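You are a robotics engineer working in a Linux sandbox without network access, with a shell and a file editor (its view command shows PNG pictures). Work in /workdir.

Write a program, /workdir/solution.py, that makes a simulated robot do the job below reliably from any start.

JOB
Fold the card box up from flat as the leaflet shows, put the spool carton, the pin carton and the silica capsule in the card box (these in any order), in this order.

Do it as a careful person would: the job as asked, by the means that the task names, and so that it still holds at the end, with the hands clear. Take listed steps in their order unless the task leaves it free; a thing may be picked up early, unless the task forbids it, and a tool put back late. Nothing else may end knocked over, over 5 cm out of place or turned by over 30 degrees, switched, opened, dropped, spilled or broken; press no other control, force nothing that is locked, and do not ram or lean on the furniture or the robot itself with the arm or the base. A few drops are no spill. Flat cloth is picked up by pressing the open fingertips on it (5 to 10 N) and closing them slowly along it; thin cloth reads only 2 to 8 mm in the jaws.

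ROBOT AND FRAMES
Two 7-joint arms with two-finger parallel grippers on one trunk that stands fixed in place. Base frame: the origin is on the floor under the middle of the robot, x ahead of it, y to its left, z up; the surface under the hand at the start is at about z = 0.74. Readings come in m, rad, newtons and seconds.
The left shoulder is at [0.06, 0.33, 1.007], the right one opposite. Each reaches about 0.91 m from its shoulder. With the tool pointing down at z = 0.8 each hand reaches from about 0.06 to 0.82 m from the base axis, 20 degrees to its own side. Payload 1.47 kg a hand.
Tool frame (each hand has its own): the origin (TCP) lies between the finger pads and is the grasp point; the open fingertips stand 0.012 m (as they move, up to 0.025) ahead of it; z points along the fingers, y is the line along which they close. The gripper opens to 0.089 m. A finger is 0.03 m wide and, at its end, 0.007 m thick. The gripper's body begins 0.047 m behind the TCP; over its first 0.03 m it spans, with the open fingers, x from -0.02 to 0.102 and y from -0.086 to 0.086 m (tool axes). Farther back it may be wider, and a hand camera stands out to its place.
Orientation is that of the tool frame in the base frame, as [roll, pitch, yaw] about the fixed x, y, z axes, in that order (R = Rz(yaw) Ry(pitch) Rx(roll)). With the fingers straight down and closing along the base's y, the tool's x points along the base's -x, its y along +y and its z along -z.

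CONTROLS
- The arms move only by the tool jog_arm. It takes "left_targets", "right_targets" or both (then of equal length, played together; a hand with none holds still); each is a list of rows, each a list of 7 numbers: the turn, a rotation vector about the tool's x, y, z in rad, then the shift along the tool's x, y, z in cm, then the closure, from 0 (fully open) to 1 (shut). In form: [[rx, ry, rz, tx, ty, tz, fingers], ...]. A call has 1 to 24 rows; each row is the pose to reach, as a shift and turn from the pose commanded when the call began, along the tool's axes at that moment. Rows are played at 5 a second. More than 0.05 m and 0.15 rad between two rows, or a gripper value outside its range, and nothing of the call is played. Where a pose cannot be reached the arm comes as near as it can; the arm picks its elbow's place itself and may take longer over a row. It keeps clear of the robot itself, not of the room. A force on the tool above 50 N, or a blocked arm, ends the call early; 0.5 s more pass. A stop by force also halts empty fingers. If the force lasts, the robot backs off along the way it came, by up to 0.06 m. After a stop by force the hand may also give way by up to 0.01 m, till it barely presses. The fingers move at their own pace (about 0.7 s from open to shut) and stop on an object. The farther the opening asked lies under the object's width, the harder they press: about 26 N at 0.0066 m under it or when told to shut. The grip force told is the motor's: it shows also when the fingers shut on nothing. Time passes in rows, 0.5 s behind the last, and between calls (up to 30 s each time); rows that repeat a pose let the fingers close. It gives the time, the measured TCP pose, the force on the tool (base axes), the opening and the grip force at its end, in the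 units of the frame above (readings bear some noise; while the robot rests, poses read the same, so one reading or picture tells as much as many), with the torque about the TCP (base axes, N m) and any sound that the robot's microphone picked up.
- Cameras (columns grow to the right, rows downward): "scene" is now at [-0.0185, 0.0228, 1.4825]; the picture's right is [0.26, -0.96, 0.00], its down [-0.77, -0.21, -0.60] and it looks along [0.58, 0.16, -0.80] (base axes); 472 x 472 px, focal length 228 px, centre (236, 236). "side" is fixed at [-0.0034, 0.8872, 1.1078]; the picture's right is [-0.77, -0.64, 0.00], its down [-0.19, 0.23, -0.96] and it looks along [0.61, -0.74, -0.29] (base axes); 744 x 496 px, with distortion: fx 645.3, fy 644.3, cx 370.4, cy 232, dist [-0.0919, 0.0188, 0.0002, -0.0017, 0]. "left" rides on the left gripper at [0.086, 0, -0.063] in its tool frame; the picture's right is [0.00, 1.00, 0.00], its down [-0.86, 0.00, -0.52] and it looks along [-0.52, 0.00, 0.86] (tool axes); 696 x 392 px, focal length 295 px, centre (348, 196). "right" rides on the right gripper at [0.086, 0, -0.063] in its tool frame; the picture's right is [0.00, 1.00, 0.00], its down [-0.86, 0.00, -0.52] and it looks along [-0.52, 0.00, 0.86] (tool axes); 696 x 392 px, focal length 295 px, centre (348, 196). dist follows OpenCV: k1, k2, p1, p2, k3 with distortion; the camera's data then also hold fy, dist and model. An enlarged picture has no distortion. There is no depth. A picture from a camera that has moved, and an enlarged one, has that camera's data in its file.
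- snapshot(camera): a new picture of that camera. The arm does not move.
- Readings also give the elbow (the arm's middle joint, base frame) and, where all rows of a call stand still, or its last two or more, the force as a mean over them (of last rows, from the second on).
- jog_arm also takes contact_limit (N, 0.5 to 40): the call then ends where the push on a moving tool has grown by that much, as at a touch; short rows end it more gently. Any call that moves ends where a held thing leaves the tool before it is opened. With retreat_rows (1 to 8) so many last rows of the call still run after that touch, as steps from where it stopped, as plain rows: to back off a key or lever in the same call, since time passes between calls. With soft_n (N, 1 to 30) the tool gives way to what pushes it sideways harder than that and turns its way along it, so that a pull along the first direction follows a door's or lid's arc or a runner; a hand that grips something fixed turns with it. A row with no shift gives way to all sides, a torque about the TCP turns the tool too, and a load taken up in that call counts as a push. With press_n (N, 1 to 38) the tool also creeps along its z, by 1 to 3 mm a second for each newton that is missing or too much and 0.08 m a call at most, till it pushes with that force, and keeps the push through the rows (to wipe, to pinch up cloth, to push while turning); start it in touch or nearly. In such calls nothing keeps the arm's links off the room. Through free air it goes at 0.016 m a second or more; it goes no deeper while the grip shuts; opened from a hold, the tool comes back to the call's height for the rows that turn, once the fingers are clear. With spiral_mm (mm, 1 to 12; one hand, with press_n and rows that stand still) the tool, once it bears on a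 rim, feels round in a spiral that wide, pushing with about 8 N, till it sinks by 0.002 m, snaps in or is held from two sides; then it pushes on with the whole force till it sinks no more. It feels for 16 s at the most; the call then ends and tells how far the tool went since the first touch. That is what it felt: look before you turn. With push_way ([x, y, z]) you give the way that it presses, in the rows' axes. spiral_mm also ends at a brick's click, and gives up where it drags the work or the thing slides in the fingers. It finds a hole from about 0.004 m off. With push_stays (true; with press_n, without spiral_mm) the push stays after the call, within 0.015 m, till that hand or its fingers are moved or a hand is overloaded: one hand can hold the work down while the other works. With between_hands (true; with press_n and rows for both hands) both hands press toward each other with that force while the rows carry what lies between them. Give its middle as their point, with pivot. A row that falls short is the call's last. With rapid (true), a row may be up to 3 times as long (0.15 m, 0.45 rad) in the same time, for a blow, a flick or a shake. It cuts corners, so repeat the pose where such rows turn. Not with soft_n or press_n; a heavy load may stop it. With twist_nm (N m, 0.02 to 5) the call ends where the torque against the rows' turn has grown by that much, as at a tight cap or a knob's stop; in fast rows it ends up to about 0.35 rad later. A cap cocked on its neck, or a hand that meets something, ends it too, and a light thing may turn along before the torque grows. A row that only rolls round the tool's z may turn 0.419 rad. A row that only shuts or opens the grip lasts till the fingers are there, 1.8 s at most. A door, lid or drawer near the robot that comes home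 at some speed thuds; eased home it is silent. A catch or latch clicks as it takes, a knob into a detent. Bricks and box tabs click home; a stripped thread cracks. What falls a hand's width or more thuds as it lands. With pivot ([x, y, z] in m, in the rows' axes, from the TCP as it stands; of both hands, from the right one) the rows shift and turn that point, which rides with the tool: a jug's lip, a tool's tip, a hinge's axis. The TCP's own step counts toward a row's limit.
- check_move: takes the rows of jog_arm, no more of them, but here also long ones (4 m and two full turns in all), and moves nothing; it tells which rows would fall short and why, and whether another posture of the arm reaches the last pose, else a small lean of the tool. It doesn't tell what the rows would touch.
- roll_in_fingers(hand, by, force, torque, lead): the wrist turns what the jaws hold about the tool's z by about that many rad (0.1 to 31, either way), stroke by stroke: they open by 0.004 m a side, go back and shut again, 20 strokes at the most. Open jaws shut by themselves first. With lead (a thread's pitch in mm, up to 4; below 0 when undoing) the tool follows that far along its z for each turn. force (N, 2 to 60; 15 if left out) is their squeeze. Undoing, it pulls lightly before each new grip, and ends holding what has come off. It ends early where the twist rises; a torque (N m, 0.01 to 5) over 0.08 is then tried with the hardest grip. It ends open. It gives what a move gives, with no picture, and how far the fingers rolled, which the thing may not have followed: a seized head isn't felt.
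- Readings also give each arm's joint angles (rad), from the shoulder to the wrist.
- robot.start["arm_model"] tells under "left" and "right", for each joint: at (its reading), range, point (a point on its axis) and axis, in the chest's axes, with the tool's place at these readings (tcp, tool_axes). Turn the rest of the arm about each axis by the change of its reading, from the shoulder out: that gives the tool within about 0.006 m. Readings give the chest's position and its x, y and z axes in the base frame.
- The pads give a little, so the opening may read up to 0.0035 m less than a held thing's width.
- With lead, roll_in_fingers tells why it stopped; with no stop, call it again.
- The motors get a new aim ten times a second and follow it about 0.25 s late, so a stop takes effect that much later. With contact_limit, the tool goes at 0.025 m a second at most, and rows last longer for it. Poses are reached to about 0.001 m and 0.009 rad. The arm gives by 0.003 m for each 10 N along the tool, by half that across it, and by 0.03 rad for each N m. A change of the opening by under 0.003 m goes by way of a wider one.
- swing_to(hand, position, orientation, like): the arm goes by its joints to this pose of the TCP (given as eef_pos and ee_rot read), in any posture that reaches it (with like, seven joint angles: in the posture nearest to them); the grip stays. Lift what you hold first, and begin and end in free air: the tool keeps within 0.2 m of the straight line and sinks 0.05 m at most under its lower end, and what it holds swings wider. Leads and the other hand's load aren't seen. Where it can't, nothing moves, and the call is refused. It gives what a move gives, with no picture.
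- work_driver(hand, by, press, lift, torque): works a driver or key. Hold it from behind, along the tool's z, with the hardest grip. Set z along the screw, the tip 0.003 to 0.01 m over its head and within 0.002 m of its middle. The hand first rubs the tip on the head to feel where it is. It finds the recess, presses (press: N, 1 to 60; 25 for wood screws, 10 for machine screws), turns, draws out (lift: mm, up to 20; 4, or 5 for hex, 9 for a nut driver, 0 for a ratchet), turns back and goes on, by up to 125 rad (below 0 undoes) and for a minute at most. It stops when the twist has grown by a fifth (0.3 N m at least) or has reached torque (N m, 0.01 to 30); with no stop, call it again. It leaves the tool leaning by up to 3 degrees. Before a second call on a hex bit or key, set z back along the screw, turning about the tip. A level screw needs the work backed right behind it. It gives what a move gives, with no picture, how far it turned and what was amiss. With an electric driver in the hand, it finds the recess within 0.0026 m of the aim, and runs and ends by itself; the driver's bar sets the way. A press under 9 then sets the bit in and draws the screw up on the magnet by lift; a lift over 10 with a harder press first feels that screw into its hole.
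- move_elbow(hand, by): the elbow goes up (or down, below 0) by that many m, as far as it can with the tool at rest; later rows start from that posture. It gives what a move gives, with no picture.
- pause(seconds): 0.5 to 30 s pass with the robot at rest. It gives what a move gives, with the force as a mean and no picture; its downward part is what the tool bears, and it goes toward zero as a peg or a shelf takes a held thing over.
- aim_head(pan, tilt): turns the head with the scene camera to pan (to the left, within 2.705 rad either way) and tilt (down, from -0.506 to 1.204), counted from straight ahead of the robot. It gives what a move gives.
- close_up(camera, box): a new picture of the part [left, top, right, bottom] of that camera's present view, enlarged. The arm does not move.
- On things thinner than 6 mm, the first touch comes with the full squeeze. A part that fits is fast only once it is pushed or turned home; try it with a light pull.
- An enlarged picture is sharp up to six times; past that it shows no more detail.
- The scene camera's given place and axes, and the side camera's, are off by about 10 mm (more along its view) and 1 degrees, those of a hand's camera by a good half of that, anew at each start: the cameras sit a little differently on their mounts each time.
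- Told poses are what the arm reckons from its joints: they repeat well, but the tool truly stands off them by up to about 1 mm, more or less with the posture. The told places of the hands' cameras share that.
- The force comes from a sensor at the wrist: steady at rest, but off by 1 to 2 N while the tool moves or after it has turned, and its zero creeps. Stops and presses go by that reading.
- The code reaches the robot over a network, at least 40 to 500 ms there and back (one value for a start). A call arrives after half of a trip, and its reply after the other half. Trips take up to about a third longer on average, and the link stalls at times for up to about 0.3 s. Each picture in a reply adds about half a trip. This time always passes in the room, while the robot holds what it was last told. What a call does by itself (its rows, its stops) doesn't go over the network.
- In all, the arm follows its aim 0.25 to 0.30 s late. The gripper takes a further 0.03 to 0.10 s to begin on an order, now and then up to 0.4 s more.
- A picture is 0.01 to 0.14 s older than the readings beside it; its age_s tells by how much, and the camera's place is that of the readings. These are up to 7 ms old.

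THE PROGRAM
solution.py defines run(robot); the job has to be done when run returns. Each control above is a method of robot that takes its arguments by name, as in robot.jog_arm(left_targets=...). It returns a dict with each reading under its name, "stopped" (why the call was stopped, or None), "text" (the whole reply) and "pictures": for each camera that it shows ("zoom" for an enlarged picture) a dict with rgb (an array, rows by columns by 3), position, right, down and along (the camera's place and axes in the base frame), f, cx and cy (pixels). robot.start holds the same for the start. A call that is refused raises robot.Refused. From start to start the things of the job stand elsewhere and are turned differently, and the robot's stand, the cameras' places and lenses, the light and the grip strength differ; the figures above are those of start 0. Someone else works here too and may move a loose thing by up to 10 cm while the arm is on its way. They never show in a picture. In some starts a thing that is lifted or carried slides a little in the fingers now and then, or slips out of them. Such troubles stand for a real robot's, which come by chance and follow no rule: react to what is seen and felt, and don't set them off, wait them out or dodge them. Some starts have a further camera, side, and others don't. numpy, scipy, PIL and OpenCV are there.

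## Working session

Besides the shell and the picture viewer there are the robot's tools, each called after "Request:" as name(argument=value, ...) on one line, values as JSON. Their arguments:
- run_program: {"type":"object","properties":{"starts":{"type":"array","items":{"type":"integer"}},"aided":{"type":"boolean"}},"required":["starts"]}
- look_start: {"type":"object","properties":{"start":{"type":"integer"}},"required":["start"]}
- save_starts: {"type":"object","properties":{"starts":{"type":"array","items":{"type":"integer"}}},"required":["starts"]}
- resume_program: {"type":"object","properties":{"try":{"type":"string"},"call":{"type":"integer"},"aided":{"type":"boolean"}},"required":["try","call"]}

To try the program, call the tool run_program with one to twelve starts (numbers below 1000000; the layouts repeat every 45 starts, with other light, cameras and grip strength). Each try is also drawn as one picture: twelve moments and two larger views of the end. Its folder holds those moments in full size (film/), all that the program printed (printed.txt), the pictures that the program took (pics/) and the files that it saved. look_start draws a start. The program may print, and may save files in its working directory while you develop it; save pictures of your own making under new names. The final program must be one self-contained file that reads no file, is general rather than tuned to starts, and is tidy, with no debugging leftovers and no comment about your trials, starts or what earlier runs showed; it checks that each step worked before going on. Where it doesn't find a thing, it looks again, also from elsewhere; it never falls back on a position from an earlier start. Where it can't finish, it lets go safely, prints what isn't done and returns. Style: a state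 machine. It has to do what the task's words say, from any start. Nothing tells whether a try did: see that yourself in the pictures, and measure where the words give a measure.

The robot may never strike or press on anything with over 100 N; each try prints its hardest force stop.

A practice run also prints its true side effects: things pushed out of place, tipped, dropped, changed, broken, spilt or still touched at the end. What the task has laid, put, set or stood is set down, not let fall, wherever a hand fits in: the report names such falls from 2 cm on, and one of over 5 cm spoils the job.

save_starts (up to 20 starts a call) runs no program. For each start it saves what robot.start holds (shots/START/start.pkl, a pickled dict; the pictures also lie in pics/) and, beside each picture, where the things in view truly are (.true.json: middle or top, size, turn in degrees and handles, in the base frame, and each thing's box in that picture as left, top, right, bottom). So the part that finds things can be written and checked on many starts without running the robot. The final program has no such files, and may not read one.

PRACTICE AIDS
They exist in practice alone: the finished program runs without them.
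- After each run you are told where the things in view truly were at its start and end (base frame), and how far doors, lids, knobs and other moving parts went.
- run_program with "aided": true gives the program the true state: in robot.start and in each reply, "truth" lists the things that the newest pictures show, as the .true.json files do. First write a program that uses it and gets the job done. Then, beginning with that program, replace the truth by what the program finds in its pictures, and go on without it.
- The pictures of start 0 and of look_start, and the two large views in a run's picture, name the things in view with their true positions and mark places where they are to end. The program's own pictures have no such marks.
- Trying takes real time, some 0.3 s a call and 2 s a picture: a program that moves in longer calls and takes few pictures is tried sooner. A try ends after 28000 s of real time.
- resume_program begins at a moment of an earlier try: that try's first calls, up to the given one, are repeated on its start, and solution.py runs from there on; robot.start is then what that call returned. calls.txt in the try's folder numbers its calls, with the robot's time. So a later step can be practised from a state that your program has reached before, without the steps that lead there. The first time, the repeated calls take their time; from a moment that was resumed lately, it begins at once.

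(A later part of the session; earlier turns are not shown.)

View /tmp/slips.png

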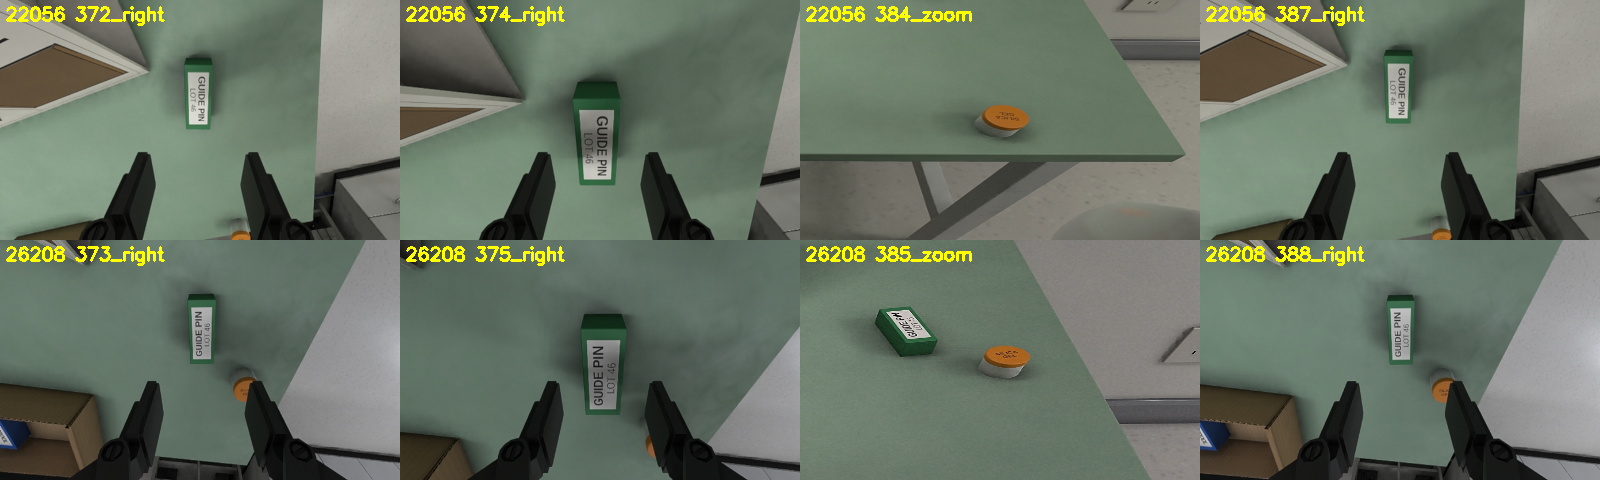

